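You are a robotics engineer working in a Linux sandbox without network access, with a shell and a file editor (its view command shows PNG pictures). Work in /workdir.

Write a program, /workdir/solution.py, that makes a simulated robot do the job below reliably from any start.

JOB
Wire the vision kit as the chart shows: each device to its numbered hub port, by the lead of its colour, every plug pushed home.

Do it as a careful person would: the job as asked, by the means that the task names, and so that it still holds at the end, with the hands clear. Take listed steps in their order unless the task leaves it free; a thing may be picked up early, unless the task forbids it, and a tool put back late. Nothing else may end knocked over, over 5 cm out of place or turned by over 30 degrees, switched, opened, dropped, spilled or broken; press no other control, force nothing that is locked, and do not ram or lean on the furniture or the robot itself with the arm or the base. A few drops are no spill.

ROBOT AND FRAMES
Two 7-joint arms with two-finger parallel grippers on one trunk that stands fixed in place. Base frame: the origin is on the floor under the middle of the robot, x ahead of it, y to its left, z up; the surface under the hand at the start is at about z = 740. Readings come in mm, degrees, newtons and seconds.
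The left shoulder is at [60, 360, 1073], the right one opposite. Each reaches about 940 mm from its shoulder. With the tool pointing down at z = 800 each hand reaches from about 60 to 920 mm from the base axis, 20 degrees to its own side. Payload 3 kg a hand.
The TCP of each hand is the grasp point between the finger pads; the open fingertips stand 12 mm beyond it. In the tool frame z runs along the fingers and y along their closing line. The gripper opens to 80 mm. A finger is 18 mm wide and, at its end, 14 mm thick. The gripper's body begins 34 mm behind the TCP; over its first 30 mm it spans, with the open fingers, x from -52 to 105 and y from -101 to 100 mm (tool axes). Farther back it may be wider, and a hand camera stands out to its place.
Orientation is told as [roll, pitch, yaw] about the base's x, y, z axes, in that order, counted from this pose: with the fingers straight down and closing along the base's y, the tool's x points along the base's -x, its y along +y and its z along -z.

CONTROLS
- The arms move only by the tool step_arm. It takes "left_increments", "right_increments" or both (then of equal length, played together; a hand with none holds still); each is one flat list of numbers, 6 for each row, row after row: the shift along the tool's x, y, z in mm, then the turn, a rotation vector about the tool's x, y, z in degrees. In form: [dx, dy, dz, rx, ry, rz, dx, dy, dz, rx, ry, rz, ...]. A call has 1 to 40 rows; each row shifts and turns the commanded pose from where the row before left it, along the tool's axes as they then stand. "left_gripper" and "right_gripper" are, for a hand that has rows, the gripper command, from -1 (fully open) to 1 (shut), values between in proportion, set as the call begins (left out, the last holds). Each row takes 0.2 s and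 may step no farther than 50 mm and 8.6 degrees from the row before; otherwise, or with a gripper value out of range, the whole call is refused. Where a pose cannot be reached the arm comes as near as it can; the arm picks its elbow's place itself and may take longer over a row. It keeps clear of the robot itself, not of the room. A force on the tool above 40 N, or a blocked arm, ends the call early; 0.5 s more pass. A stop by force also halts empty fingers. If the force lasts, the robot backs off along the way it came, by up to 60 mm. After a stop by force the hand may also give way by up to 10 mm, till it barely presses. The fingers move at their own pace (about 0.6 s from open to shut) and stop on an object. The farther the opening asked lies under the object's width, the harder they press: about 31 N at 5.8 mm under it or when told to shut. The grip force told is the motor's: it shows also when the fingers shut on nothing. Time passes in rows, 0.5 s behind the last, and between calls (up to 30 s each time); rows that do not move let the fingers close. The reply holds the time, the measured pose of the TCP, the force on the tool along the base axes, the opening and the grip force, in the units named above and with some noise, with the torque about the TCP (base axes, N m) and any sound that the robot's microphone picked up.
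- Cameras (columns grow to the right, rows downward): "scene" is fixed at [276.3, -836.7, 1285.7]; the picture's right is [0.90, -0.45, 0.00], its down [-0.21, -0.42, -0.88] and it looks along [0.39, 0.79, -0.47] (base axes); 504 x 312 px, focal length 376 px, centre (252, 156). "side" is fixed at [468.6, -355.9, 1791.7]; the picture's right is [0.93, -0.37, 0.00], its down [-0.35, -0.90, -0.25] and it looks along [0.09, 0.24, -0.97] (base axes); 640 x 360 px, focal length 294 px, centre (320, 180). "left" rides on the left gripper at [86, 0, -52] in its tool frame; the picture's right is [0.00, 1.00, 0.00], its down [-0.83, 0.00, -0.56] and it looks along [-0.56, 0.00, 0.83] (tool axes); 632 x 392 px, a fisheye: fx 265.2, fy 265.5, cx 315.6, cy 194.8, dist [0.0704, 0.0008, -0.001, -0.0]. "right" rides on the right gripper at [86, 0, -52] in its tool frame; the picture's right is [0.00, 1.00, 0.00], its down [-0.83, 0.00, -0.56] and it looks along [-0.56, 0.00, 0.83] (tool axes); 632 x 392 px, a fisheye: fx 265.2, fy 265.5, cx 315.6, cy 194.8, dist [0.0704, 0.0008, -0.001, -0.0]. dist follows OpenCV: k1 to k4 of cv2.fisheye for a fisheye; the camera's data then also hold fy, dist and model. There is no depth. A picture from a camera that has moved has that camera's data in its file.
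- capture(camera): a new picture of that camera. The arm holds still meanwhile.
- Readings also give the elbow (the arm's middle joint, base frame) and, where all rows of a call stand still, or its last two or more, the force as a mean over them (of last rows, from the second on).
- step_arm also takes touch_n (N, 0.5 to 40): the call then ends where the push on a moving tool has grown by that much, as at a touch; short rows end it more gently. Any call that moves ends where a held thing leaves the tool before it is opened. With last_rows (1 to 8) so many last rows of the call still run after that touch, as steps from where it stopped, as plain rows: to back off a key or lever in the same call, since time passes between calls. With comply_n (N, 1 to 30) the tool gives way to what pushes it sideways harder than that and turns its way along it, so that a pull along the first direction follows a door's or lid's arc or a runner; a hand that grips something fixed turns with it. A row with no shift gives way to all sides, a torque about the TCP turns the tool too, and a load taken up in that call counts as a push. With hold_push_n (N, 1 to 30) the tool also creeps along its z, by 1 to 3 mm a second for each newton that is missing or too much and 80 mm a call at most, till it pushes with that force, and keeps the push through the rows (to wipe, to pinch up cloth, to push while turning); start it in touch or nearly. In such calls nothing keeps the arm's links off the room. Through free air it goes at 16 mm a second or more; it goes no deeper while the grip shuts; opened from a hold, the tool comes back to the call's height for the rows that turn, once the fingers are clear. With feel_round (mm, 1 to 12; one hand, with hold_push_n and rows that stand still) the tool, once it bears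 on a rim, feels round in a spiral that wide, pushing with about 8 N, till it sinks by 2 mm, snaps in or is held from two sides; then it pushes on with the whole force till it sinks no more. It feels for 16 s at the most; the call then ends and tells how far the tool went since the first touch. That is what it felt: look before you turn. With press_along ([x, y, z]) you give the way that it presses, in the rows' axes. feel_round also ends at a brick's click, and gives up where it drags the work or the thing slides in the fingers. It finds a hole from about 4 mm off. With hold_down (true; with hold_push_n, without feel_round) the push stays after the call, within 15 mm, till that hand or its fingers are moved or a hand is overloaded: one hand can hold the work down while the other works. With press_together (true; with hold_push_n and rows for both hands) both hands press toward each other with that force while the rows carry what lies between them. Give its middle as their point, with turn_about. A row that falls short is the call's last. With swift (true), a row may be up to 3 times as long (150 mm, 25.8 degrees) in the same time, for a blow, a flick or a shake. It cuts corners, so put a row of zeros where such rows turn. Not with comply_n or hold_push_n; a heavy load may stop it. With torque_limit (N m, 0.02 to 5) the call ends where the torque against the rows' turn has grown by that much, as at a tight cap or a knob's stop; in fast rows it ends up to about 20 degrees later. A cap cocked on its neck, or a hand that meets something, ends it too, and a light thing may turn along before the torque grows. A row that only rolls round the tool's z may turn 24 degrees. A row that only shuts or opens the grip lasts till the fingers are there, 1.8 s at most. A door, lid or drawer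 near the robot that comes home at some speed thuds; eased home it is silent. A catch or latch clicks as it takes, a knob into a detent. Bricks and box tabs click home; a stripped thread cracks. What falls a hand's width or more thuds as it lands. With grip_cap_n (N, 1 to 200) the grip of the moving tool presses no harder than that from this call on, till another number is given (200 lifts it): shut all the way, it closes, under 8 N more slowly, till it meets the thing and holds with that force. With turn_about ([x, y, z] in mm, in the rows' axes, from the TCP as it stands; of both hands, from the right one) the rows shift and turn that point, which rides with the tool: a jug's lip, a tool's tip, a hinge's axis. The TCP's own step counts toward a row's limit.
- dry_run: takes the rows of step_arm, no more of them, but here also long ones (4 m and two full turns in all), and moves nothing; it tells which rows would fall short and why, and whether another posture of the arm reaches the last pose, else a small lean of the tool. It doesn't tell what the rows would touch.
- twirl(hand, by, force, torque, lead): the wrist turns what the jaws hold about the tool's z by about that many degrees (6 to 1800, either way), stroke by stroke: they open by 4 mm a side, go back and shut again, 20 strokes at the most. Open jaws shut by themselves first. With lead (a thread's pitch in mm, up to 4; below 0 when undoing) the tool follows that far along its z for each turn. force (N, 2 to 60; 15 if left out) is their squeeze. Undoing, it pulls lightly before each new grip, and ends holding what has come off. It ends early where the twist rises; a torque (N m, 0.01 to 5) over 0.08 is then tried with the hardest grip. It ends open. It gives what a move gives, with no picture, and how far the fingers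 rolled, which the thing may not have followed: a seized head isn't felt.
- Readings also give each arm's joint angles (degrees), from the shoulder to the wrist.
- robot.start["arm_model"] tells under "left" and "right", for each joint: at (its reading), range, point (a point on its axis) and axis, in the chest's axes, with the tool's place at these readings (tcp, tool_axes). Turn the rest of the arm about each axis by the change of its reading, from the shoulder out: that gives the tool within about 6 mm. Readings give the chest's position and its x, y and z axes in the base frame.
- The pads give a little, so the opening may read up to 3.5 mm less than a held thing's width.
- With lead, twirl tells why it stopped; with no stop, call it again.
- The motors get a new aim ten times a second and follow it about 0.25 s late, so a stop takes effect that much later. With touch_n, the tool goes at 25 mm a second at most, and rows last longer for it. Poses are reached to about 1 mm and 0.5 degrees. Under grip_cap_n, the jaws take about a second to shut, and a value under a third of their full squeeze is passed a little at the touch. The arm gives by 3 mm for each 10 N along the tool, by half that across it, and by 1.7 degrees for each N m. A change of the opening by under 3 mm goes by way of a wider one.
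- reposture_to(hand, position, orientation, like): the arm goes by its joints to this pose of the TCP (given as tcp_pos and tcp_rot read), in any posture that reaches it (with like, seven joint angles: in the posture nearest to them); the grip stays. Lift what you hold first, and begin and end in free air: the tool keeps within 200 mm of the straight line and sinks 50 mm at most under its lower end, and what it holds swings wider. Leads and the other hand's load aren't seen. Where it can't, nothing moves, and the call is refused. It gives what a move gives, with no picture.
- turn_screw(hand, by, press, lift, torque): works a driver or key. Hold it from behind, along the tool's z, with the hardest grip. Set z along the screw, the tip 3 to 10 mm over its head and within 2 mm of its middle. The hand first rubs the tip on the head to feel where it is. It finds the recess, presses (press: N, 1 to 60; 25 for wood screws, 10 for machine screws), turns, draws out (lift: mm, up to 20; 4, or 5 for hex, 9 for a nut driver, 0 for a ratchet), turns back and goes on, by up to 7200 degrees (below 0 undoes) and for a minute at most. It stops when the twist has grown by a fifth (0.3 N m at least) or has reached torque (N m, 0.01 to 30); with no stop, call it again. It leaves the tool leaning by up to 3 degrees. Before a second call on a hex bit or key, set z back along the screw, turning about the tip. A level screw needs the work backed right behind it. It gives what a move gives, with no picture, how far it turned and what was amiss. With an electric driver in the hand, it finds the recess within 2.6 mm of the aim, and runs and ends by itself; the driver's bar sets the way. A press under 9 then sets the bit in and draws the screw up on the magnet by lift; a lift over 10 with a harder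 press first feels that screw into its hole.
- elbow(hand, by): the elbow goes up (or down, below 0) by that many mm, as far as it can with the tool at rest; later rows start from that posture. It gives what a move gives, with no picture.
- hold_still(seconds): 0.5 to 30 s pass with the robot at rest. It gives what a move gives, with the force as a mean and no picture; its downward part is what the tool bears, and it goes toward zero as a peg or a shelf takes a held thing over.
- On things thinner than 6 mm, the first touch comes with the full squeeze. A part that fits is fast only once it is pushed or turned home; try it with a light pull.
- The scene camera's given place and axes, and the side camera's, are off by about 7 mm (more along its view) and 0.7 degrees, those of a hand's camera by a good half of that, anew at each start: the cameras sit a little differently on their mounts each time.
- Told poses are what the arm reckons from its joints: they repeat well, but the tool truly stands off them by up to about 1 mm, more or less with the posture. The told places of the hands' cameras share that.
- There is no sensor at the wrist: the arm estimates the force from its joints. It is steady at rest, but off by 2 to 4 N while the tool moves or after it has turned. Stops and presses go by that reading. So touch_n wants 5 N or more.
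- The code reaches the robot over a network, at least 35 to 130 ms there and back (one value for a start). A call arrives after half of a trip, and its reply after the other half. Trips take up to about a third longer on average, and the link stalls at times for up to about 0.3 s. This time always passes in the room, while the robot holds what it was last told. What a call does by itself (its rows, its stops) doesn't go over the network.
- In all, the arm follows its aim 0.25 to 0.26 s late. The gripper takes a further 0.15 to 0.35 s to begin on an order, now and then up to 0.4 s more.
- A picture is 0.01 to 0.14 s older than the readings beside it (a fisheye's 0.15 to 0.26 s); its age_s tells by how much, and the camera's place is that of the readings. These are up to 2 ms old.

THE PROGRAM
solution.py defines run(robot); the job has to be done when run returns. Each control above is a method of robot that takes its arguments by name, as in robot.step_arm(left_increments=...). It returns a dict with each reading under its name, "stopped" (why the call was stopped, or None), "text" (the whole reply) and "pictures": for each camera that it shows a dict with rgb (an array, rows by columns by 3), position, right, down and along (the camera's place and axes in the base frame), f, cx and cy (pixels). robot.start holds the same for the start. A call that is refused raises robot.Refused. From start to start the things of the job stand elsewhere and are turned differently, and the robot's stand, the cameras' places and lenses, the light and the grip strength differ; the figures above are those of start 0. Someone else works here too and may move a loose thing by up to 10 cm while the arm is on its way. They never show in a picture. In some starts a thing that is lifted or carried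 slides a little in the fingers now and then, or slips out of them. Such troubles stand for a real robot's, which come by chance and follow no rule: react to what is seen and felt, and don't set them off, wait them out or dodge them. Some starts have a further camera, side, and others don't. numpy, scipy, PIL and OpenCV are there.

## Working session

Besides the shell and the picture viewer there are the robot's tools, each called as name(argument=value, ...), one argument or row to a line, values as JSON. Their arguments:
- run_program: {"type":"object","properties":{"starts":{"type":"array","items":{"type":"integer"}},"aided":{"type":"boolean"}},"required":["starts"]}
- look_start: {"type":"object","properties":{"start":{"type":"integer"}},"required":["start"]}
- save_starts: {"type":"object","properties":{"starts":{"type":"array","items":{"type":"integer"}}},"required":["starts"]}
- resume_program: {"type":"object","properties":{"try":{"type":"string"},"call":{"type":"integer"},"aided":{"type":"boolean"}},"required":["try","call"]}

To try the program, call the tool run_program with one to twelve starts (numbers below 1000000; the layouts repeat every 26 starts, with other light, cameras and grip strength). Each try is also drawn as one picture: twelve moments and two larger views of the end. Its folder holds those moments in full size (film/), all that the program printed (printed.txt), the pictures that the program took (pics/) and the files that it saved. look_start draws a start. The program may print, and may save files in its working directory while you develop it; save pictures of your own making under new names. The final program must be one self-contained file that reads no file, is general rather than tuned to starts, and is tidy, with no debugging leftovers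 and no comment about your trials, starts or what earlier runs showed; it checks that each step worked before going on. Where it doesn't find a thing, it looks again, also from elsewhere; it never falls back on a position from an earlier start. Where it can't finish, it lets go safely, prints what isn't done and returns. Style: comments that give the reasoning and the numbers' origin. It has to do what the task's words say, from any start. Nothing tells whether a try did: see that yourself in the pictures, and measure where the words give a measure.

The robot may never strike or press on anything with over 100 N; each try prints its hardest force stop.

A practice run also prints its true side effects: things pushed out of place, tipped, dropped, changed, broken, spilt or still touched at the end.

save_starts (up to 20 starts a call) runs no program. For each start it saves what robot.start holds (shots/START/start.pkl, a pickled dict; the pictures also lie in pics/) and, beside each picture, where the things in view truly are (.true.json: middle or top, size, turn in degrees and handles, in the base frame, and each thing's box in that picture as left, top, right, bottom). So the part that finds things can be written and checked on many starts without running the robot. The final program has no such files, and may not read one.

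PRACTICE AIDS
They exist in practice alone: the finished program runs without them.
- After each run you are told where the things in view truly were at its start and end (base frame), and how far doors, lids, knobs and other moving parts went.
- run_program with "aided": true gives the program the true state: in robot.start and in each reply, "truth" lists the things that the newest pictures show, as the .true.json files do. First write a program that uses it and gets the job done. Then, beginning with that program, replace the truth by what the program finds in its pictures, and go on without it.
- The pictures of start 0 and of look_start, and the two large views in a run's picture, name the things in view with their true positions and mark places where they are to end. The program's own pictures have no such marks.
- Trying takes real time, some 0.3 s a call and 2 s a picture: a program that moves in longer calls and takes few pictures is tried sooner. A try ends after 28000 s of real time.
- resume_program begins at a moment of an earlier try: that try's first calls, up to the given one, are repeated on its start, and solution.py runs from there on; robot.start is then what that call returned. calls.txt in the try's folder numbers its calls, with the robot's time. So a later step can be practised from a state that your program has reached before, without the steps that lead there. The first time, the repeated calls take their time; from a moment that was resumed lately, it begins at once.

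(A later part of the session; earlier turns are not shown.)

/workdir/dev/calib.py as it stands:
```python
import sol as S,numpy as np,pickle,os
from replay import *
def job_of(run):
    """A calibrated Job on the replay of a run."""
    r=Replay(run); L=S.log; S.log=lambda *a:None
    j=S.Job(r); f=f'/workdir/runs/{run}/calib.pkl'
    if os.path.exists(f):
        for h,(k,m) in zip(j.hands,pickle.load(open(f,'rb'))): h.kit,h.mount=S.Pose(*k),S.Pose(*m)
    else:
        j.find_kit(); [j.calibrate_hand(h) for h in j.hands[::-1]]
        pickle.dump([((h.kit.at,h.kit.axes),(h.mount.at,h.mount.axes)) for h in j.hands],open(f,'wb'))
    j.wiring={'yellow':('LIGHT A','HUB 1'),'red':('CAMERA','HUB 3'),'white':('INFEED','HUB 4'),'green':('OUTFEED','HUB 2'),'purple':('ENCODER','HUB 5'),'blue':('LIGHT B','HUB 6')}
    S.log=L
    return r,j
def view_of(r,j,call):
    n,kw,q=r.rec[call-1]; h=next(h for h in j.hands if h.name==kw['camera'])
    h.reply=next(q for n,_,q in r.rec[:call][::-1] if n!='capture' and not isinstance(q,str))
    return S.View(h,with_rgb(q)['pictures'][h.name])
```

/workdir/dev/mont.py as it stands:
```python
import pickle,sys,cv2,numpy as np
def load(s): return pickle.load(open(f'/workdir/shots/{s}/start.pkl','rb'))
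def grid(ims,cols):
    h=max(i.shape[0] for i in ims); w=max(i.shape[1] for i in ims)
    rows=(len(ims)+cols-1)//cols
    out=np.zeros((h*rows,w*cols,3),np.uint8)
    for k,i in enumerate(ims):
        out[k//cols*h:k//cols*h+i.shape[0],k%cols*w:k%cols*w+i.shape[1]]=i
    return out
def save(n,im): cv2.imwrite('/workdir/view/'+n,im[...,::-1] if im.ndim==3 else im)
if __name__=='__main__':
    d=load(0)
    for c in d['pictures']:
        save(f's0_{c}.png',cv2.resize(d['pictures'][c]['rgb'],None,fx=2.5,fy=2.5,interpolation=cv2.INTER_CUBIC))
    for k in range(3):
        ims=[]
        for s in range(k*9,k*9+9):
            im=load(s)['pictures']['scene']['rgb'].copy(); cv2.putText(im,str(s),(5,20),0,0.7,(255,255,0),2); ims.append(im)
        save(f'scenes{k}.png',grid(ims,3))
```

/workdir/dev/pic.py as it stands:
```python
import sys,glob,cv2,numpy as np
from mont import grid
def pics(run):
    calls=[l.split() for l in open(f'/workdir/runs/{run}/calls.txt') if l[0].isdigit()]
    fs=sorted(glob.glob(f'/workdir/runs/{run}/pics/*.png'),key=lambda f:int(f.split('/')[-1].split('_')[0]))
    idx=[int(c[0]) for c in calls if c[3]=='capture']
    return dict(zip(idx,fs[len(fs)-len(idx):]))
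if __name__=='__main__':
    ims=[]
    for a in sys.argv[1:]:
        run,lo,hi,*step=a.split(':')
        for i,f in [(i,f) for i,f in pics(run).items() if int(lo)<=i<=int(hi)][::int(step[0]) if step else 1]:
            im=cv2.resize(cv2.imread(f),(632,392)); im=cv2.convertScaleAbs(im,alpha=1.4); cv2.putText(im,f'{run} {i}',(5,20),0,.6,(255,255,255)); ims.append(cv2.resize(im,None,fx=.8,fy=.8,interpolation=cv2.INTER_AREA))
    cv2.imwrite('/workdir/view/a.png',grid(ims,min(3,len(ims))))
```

View /workdir/view/a.png

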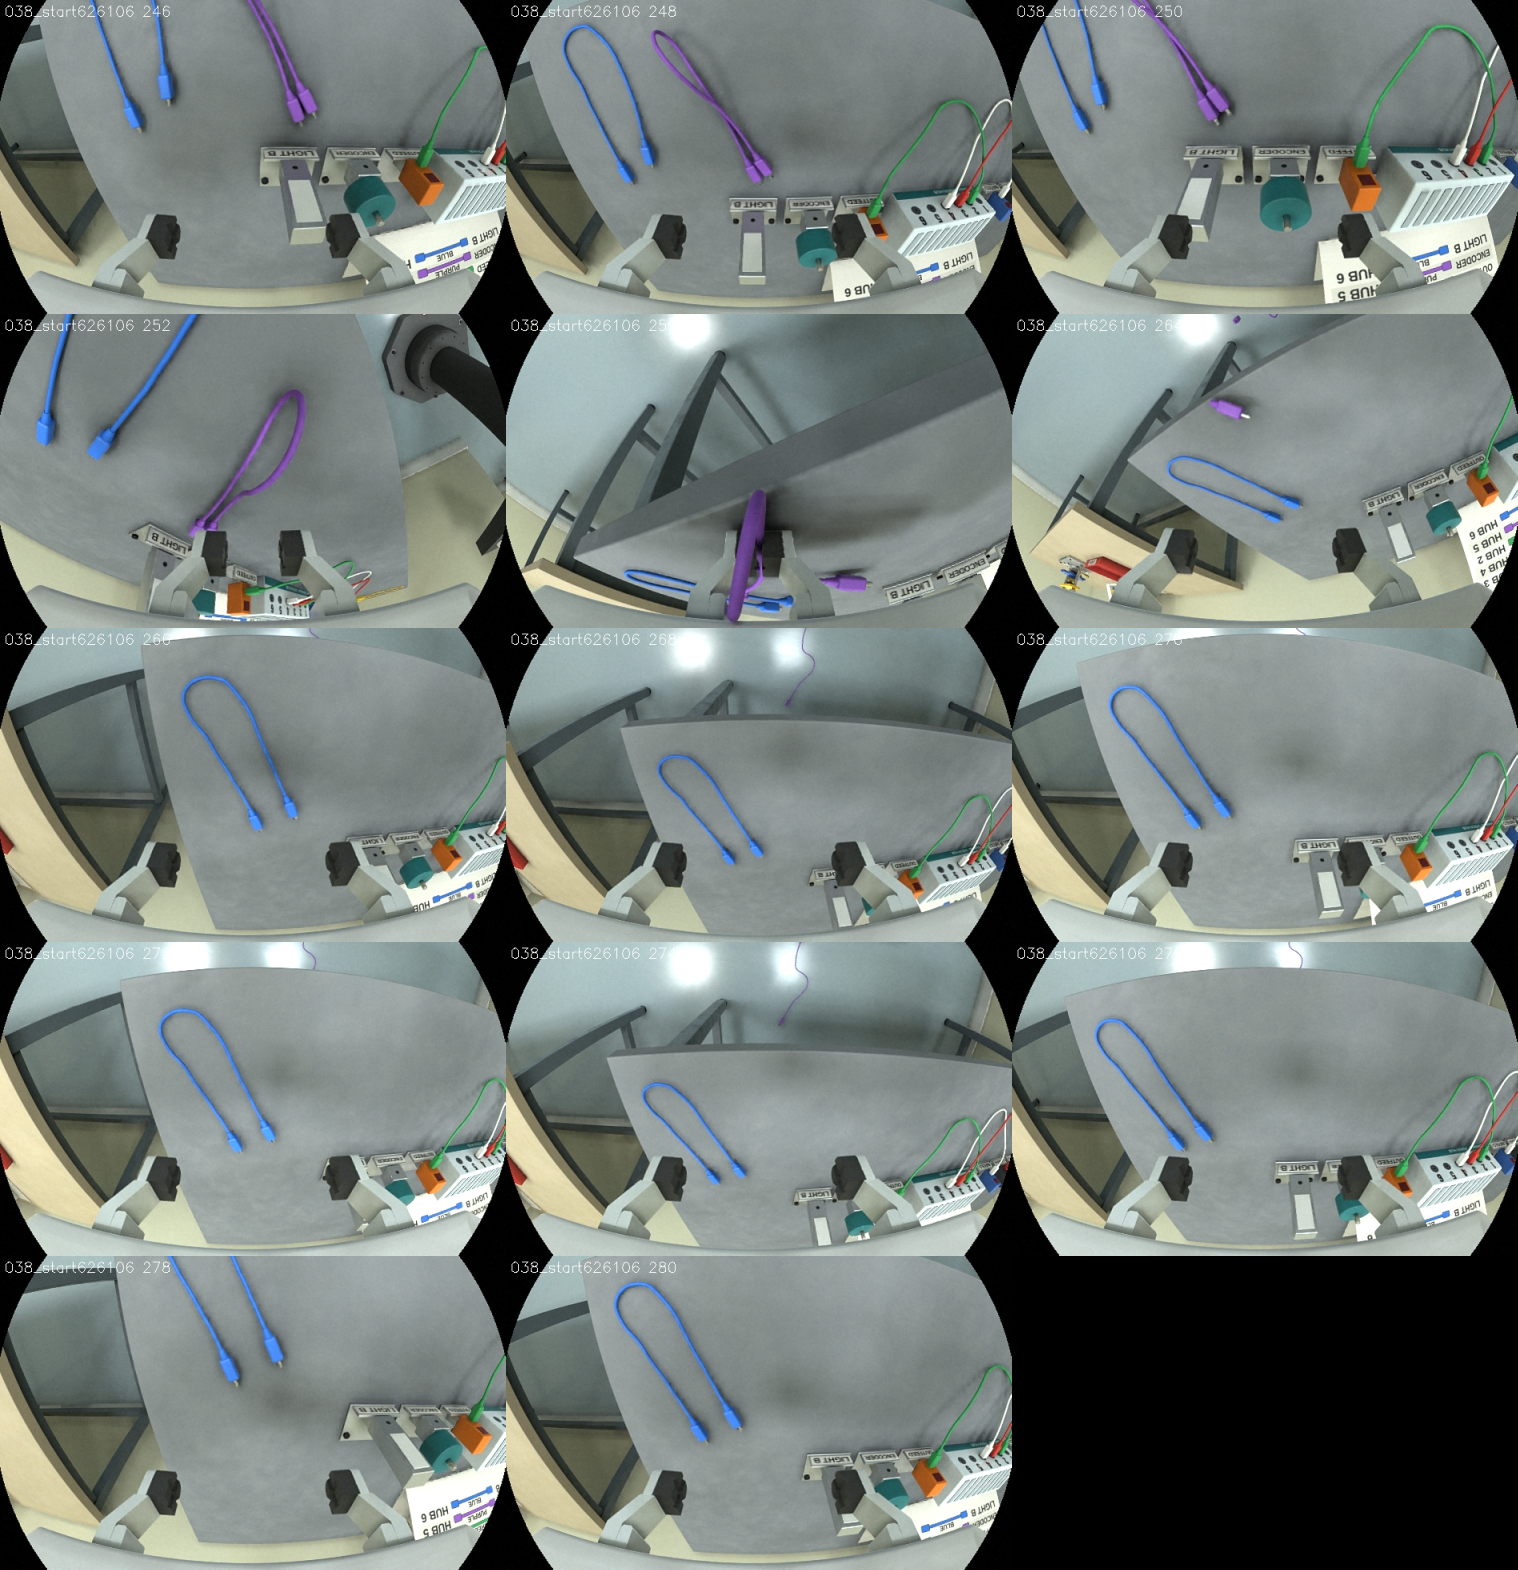

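```bash
cd /workdir/dev; cat x1.py devtail.py t_at.py; cat ../runs/038_start626106/pics/241_left.json
```

```text
MOST_ACTIONS=32


# ---- development harness (not part of the final program) ----
import pickle as _pk, time as _tm
np.set_printoptions(precision=1, suppress=True, linewidth=200)
_REC = []; _LOG = None
def log(*a):
    t = next((r[2]['time_s'] for r in _REC[::-1] if isinstance(r[2], dict) and 'time_s' in r[2]), 0)
    print(f'[{len(_REC)} {t:.0f}s]', *[round(float(x), 2) if isinstance(x, (float, np.floating)) else x for x in a], flush=True, file=_LOG)
class _Recorder:
    def __init__(s, robot): s.r = robot; s.start = robot.start; s.Refused = robot.Refused
    def __getattr__(s, n):
        def f(**kw):
            try: r = getattr(s.r, n)(**kw)
            except s.Refused as e:
                _REC.append((n, kw, str(e))); log('REFUSED', n, e); raise
            q = {k: v for k, v in r.items() if k not in ('pictures', 'text')}
            q['pictures'] = {c: {k: v for k, v in p.items() if k != 'rgb'} for c, p in r.get('pictures', {}).items()}
            _REC.append((n, dict(kw), q))
            if (r.get('heard') or r.get('stopped')) and not (r.get('heard') == 'snap' and 'it sank' in (r.get('stopped') or '')): log('   !', n, r.get('heard'), (r.get('stopped') or '')[:130])
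            return r
        return f
_C={'red':(255,0,0),'yellow':(255,255,0),'green':(0,255,0),'blue':(0,140,255),'purple':(255,0,255),'white':(255,255,255)}
def dev_scene(job, leads, colour, plan, k=1.2):
    views = leads[colour].views; y0 = views[1].camera.at[1]
    W, H = int(520*k), int(400*k)
    P = lambda p: np.int32(np.stack([(y0+260-p[...,1])*k, (100-p[...,0])*k], -1).round())
    px = np.float32(views[1].project(lattice(100-np.arange(H)/k, y0+260-np.arange(W)/k, [2]))).reshape(H, W, 2)
    im = (cv2.remap(views[1].rgb, px, None, 1)*.7).astype(np.uint8)
    for b in [*KIT_BOXES, *(PLUG_BOX+seat_of(s) for s in job.seated)]: cv2.rectangle(im, *map(tuple, P(b).tolist()), (0,110,110))
    for c, l in leads.items():
        for p, q in zip(l.points, P(l.points).tolist()): cv2.circle(im, tuple(q), 0 if p[2] < 14 else 1, _C[c])
    for pl in leads[colour].plugs:
        cv2.polylines(im, [P(pl.pose.outer([[-13,6.5,0],[13,6.5,0],[22,0,0],[13,-6.5,0],[-13,-6.5,0]]))], True, (0,255,255))
        for p in pl.cord[::3]: cv2.circle(im, tuple(P(p).tolist()), 3, (0,0,0))
    text = f'{len(_REC)} {colour} none'
    if plan:
        g = plan.grasp; kind = dev_kind(plan)
        yaw = lambda p: round(float(wrap(heading(p.axes[:, 1])-90)))
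        text = f'{len(_REC)} {colour} {kind} {g.hand.name} c{plan.cost:.1f}'
        log('ACT', text, g.pose.at, 'yaw', yaw(g.pose), 'tilt', round(float(np.degrees(np.arccos(-g.pose.axes[2,2])))), 'open', g.opening, '->', plan.route[-1].at, yaw(plan.route[-1]), 'z', plan.route[1].at[2])
        for pose, col in ((g.pose, (255,150,0)), (plan.route[-1], (150,150,255))):
            for lo, hi in [*finger_boxes(g.opening)[:2], *HAND_BOXES[[0,4]]][:4 if pose is g.pose else 2]:
                cv2.polylines(im, [cv2.convexHull(P(pose.outer(lattice(*zip(lo, hi)))))], True, col)
    else: log('NOPLAN', colour)
    cv2.putText(im, text, (4, H-8), 0, .6, (255,255,255), 1)
    cv2.imwrite(f'{_OUT}act_{len(_REC):04d}.jpg', im[..., ::-1], [1, 92])
def dev_kind(p):
    return p.socket and p.socket + '!' * (p.plug.cord is None) or ('sort' if len(p.route) == 7 else ('tow', 'lay')[p.grasp.held is not None])
_OUT = ''
_run = globals().get('run')
def run(robot):
    global _LOG
    t = _tm.time()
    if getattr(robot, 'replay', False) is not True: _LOG = open('log.txt', 'w')
    try: _run(_Recorder(robot))
    finally:
        log('real', _tm.time() - t, 'cpu', _tm.process_time())
        if getattr(robot, 'replay', False) is not True:
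            _pk.dump((robot.start, _REC), open('rec.pkl', 'wb'))

import sys,pickle,numpy as np,sol as S,re
from calib import *
from pic import pics
S._OUT='/tmp/'
def state(run,call):
    r,job=job_of(run); st,rec=pickle.load(open(f'/workdir/runs/{run}/rec.pkl','rb'))
    job.wiring={'yellow':('LIGHT A','HUB 1'),'red':('CAMERA','HUB 3'),'white':('INFEED','HUB 4'),'green':('OUTFEED','HUB 2'),'purple':('ENCODER','HUB 5'),'blue':('LIGHT B','HUB 6')}
    job.loose={c:[] for c in job.wiring}; job.seated={}
    lost={int(m[1]):m[2] for m in re.finditer(r'\[(\d+) \S+ LOST (.*)',open(f'/workdir/runs/{run}/log.txt').read())}
    for i,(n,kw,q) in enumerate(rec[:call]):
        if n=='step_arm': job.hand=job.hands['right_increments' in kw]
        if i in lost: job.seated.pop(lost[i],None)
        if isinstance(q,dict) and 'snap' in str(q.get('heard')):
            h=job.hand; h.reply=rec[i+1][2]; pose=h.pose()
            s=min(S.SOCKETS,key=lambda s:abs(S.SOCKETS[s]-pose.at[1])); roll=-32*np.sign(S.SOCKETS[s])*s.startswith('LIGHT')
            job.seated[s]=S.Grasp(0,h,pose,20,pose.inverse()@S.Pose(S.seat_of(s),S.turn(roll*S.X)))
    views=[view_of(r,job,i) for i in [i for i in pics(run) if i<=call][-3:]]
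    return job,{c:S.Lead(views,c) for c in job.wiring}
if __name__=='__main__':
    for a in sys.argv[1:]:
        run,call,c,*d=a.split(':'); job,leads=state(run,int(call)); print(a)
        for job.daring in map(int,d or [0]): S.dev_scene(job,leads,*job.choose(leads,c))
{"position": [456.3, 253.8, 962.3], "right": [-0.0055, 1.0, -0.0061], "down": [0.8252, 0.0079, 0.5648], "along": [0.5648, -0.002, -0.8253], "f": 265.2, "cx": 315.6, "cy": 194.8, "fy": 265.5, "dist": [0.0704, 0.0008, -0.001, -0.0], "model": "fisheye", "age_s": 0.228}
```

View /workdir/runs/038_start610381/film.png

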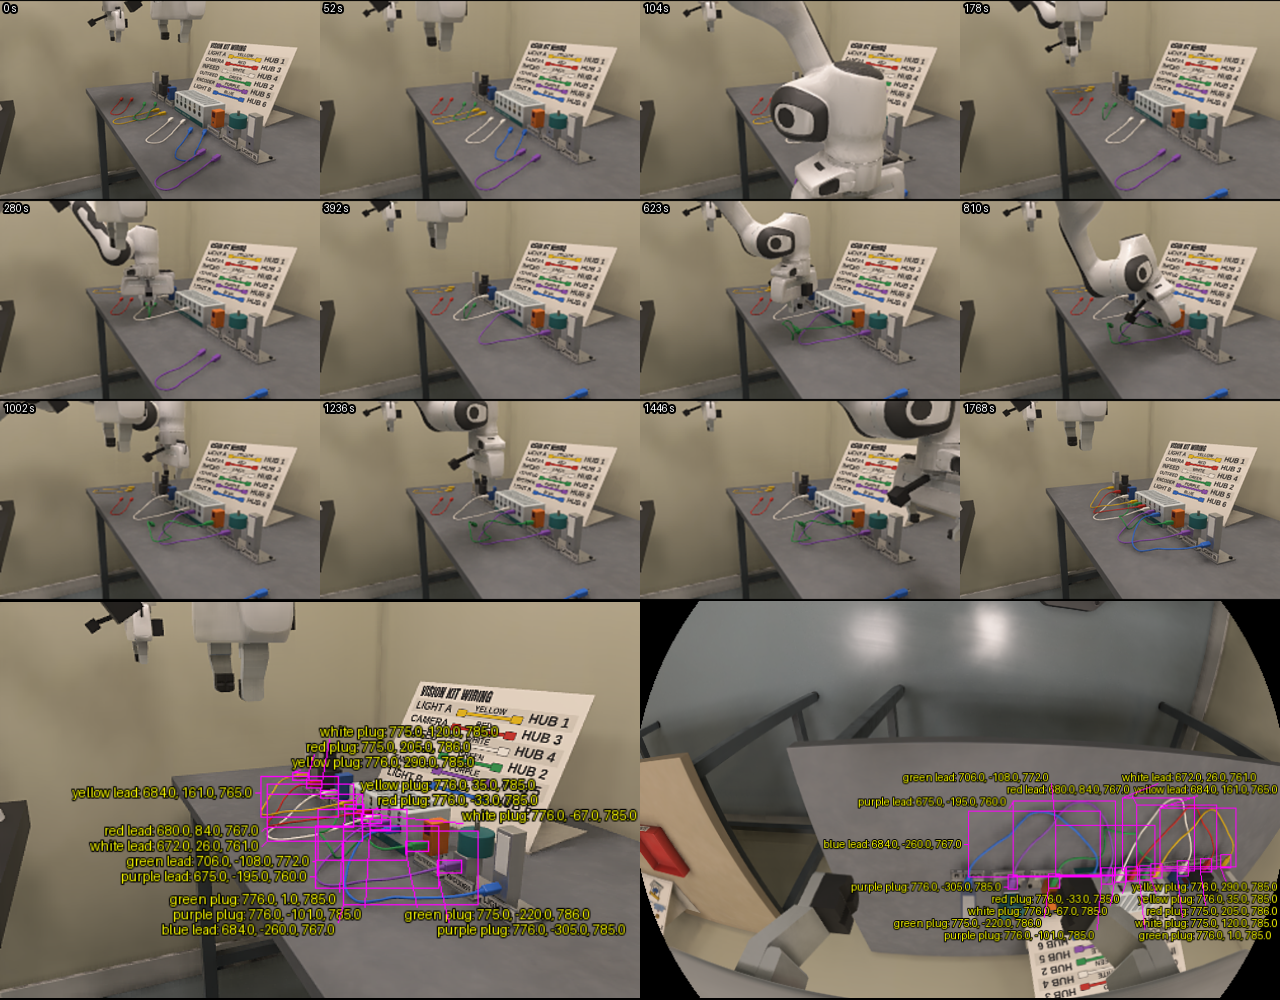

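```bash
cd /workdir/dev; python3 pic.py 038_start610381:82:112:2 038_start610381:150:180:2
```

```text
(no output)
```

View /workdir/view/a.png

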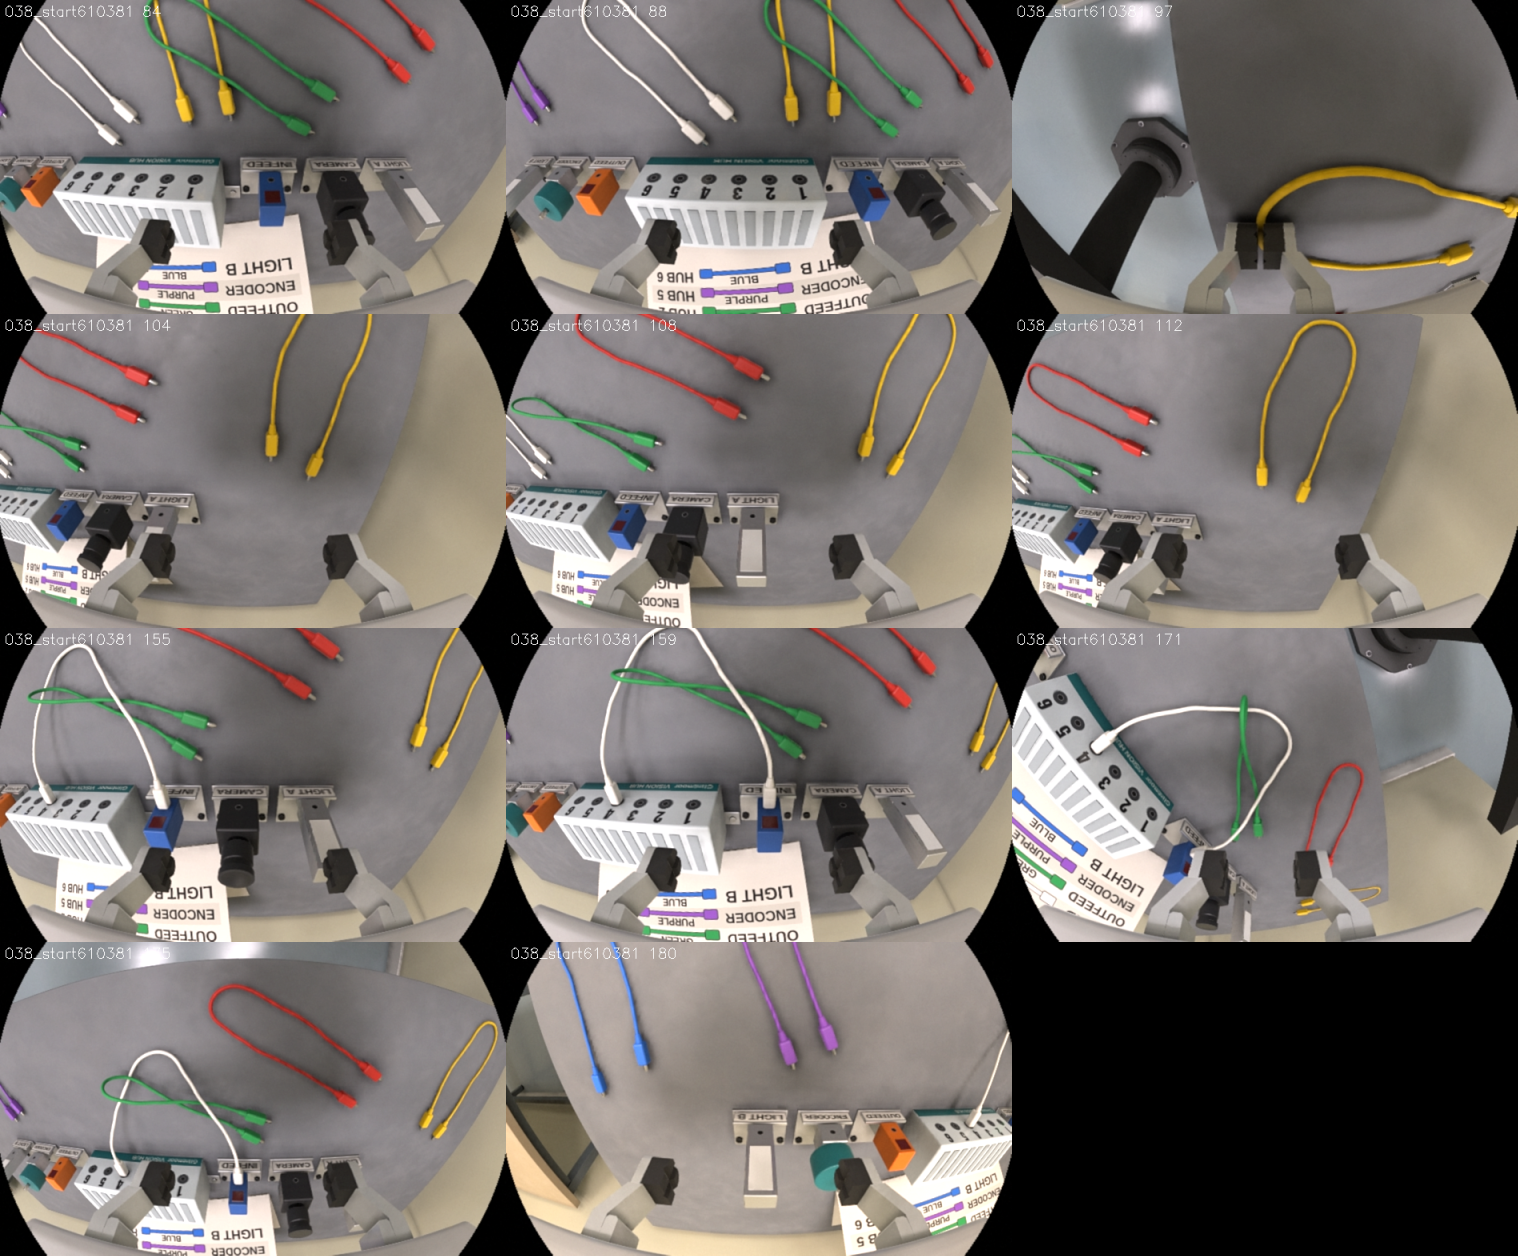

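```bash
cd /workdir/dev; python3 pic.py 038_start610381:220:960:17
```

```text
(no output)
```

View /workdir/view/a.png

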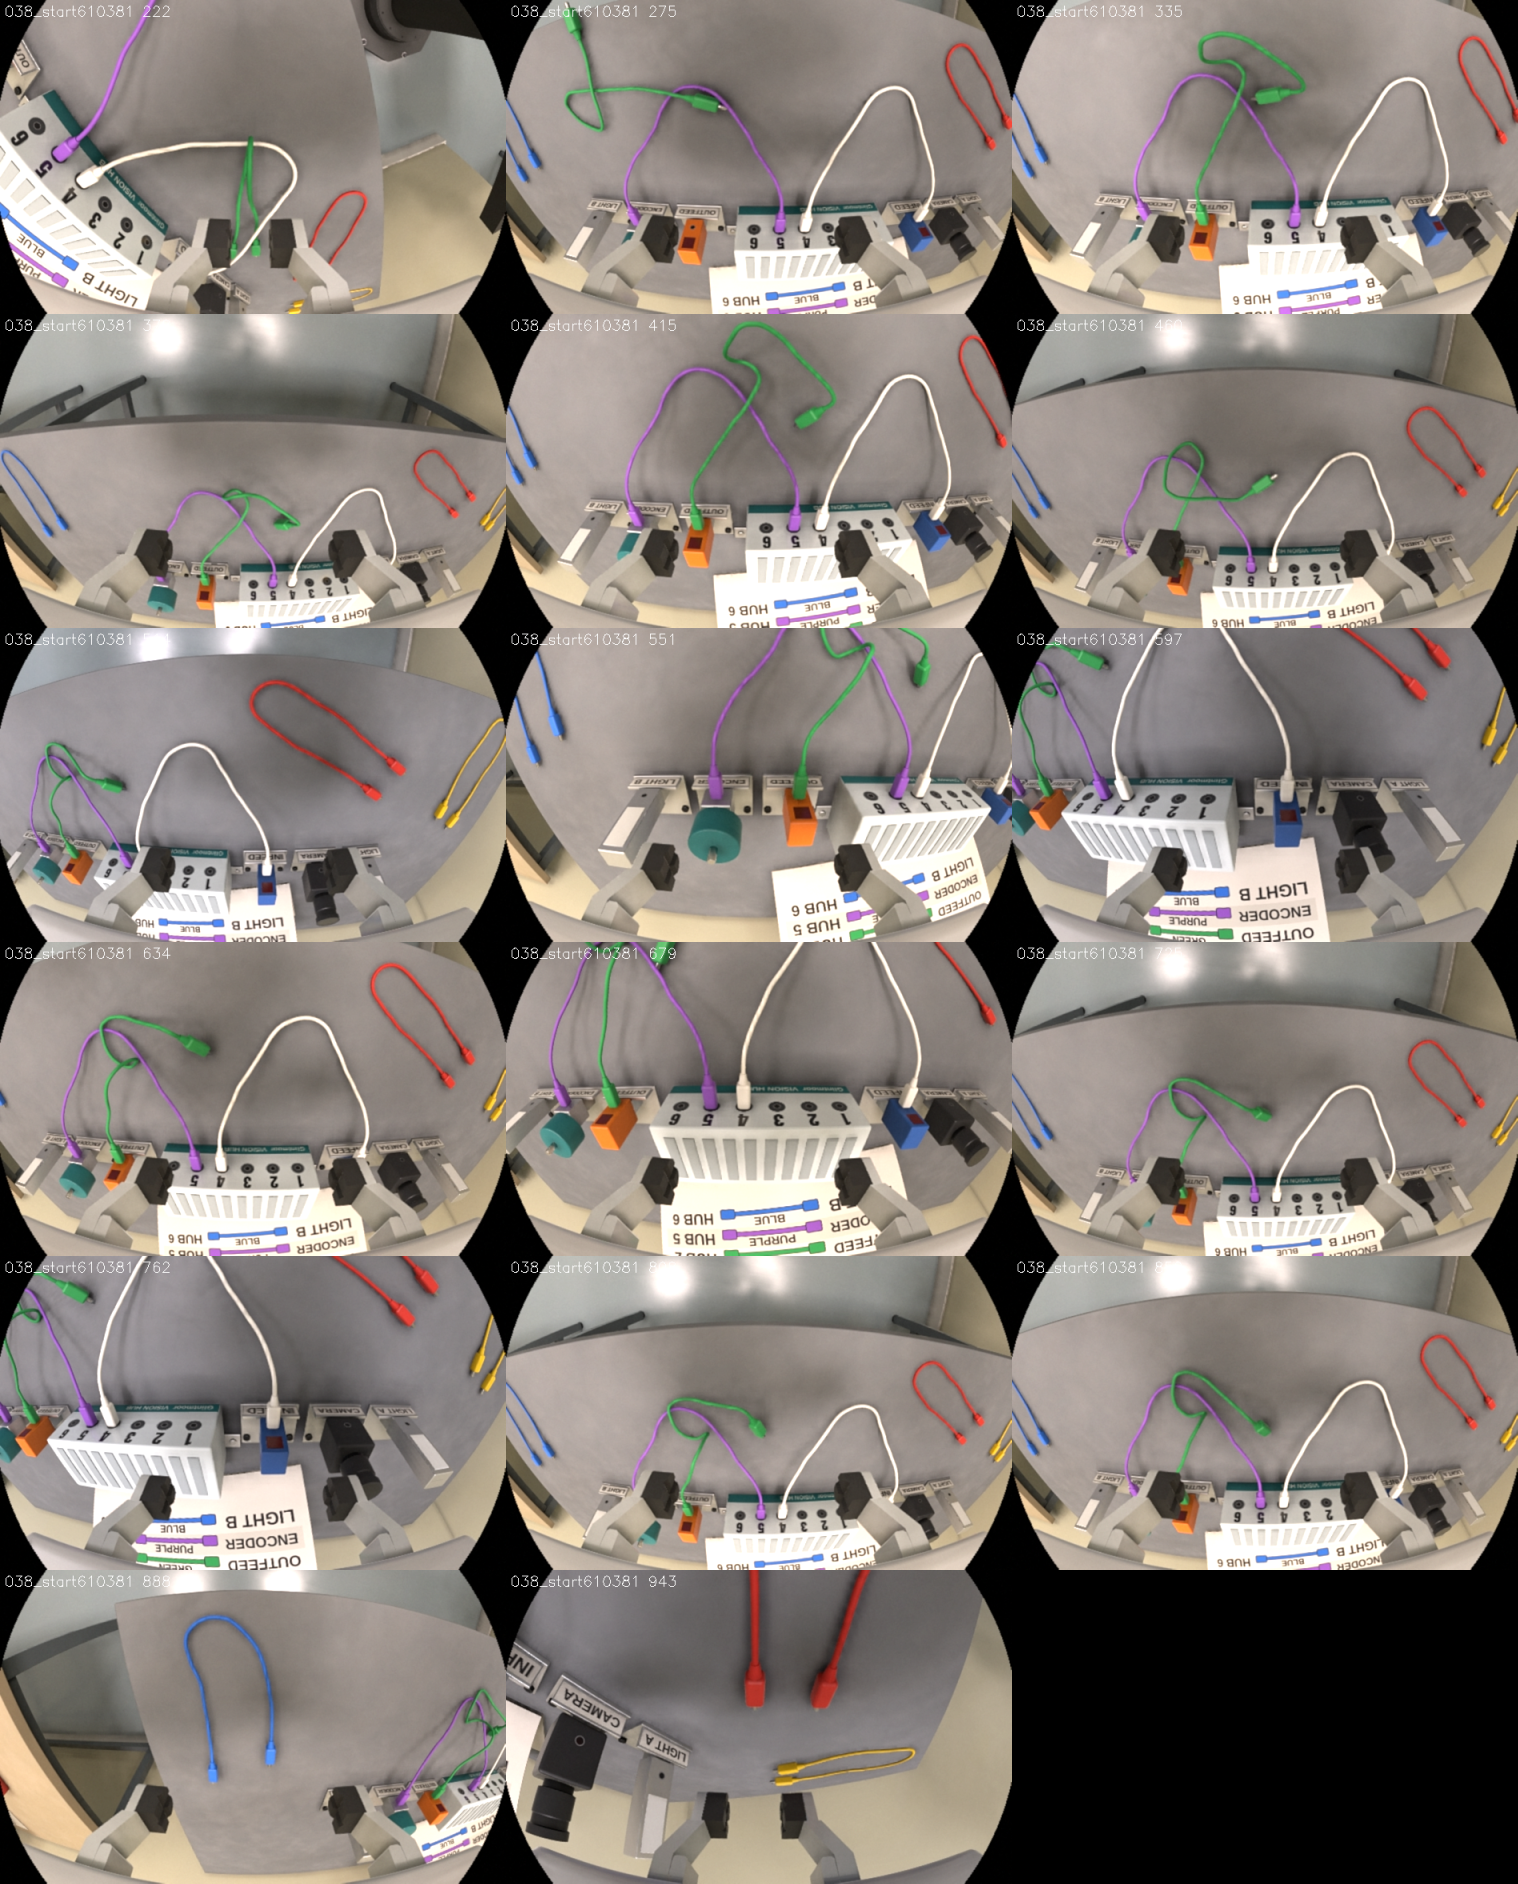

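```bash
cd /workdir/dev; awk '$1>220 && $1<280' ../runs/038_start610381/calls.txt | tr '\n' ';' | sed 's/ s step_arm/ m/g; s/ s capture/ C/g';  python3 pic.py 038_start610381:223:275:2 038_start626106:53:71
```

```text
221 395.3 m;222 395.4 C;223 396.9 m;224 398.5 m;225 399.5 m;226 401.1 m;227 409.6 m;228 411.6 m;229 412.8 m;230 412.9 C;231 414.8 m;232 415.8 m;233 417.4 m;234 419.0 m;235 419.1 C;236 423.4 m;237 423.5 C;238 425.2 m;239 425.3 C;240 426.9 m;241 427.0 C;242 429.7 m;243 429.8 C;244 431.4 m;245 431.5 C;246 433.1 m;247 433.2 C;248 441.8 m;249 441.9 C;250 443.3 m;251 444.9 m;252 445.9 m;253 447.5 m;254 452.9 m;255 453.9 m;256 454.0 C;257 461.7 m;258 463.2 m;259 464.9 m;260 466.0 m;261 467.4 m;262 469.0 m;263 469.1 C;264 471.7 m;265 471.8 C;266 473.4 m;267 473.5 C;268 475.1 m;269 475.2 C;270 477.5 m;271 477.6 C;272 479.2 m;273 479.3 C;274 480.9 m;275 481.0 C;276 487.1 m;277 487.2 C;278 488.7 m;279 490.3 m;
```

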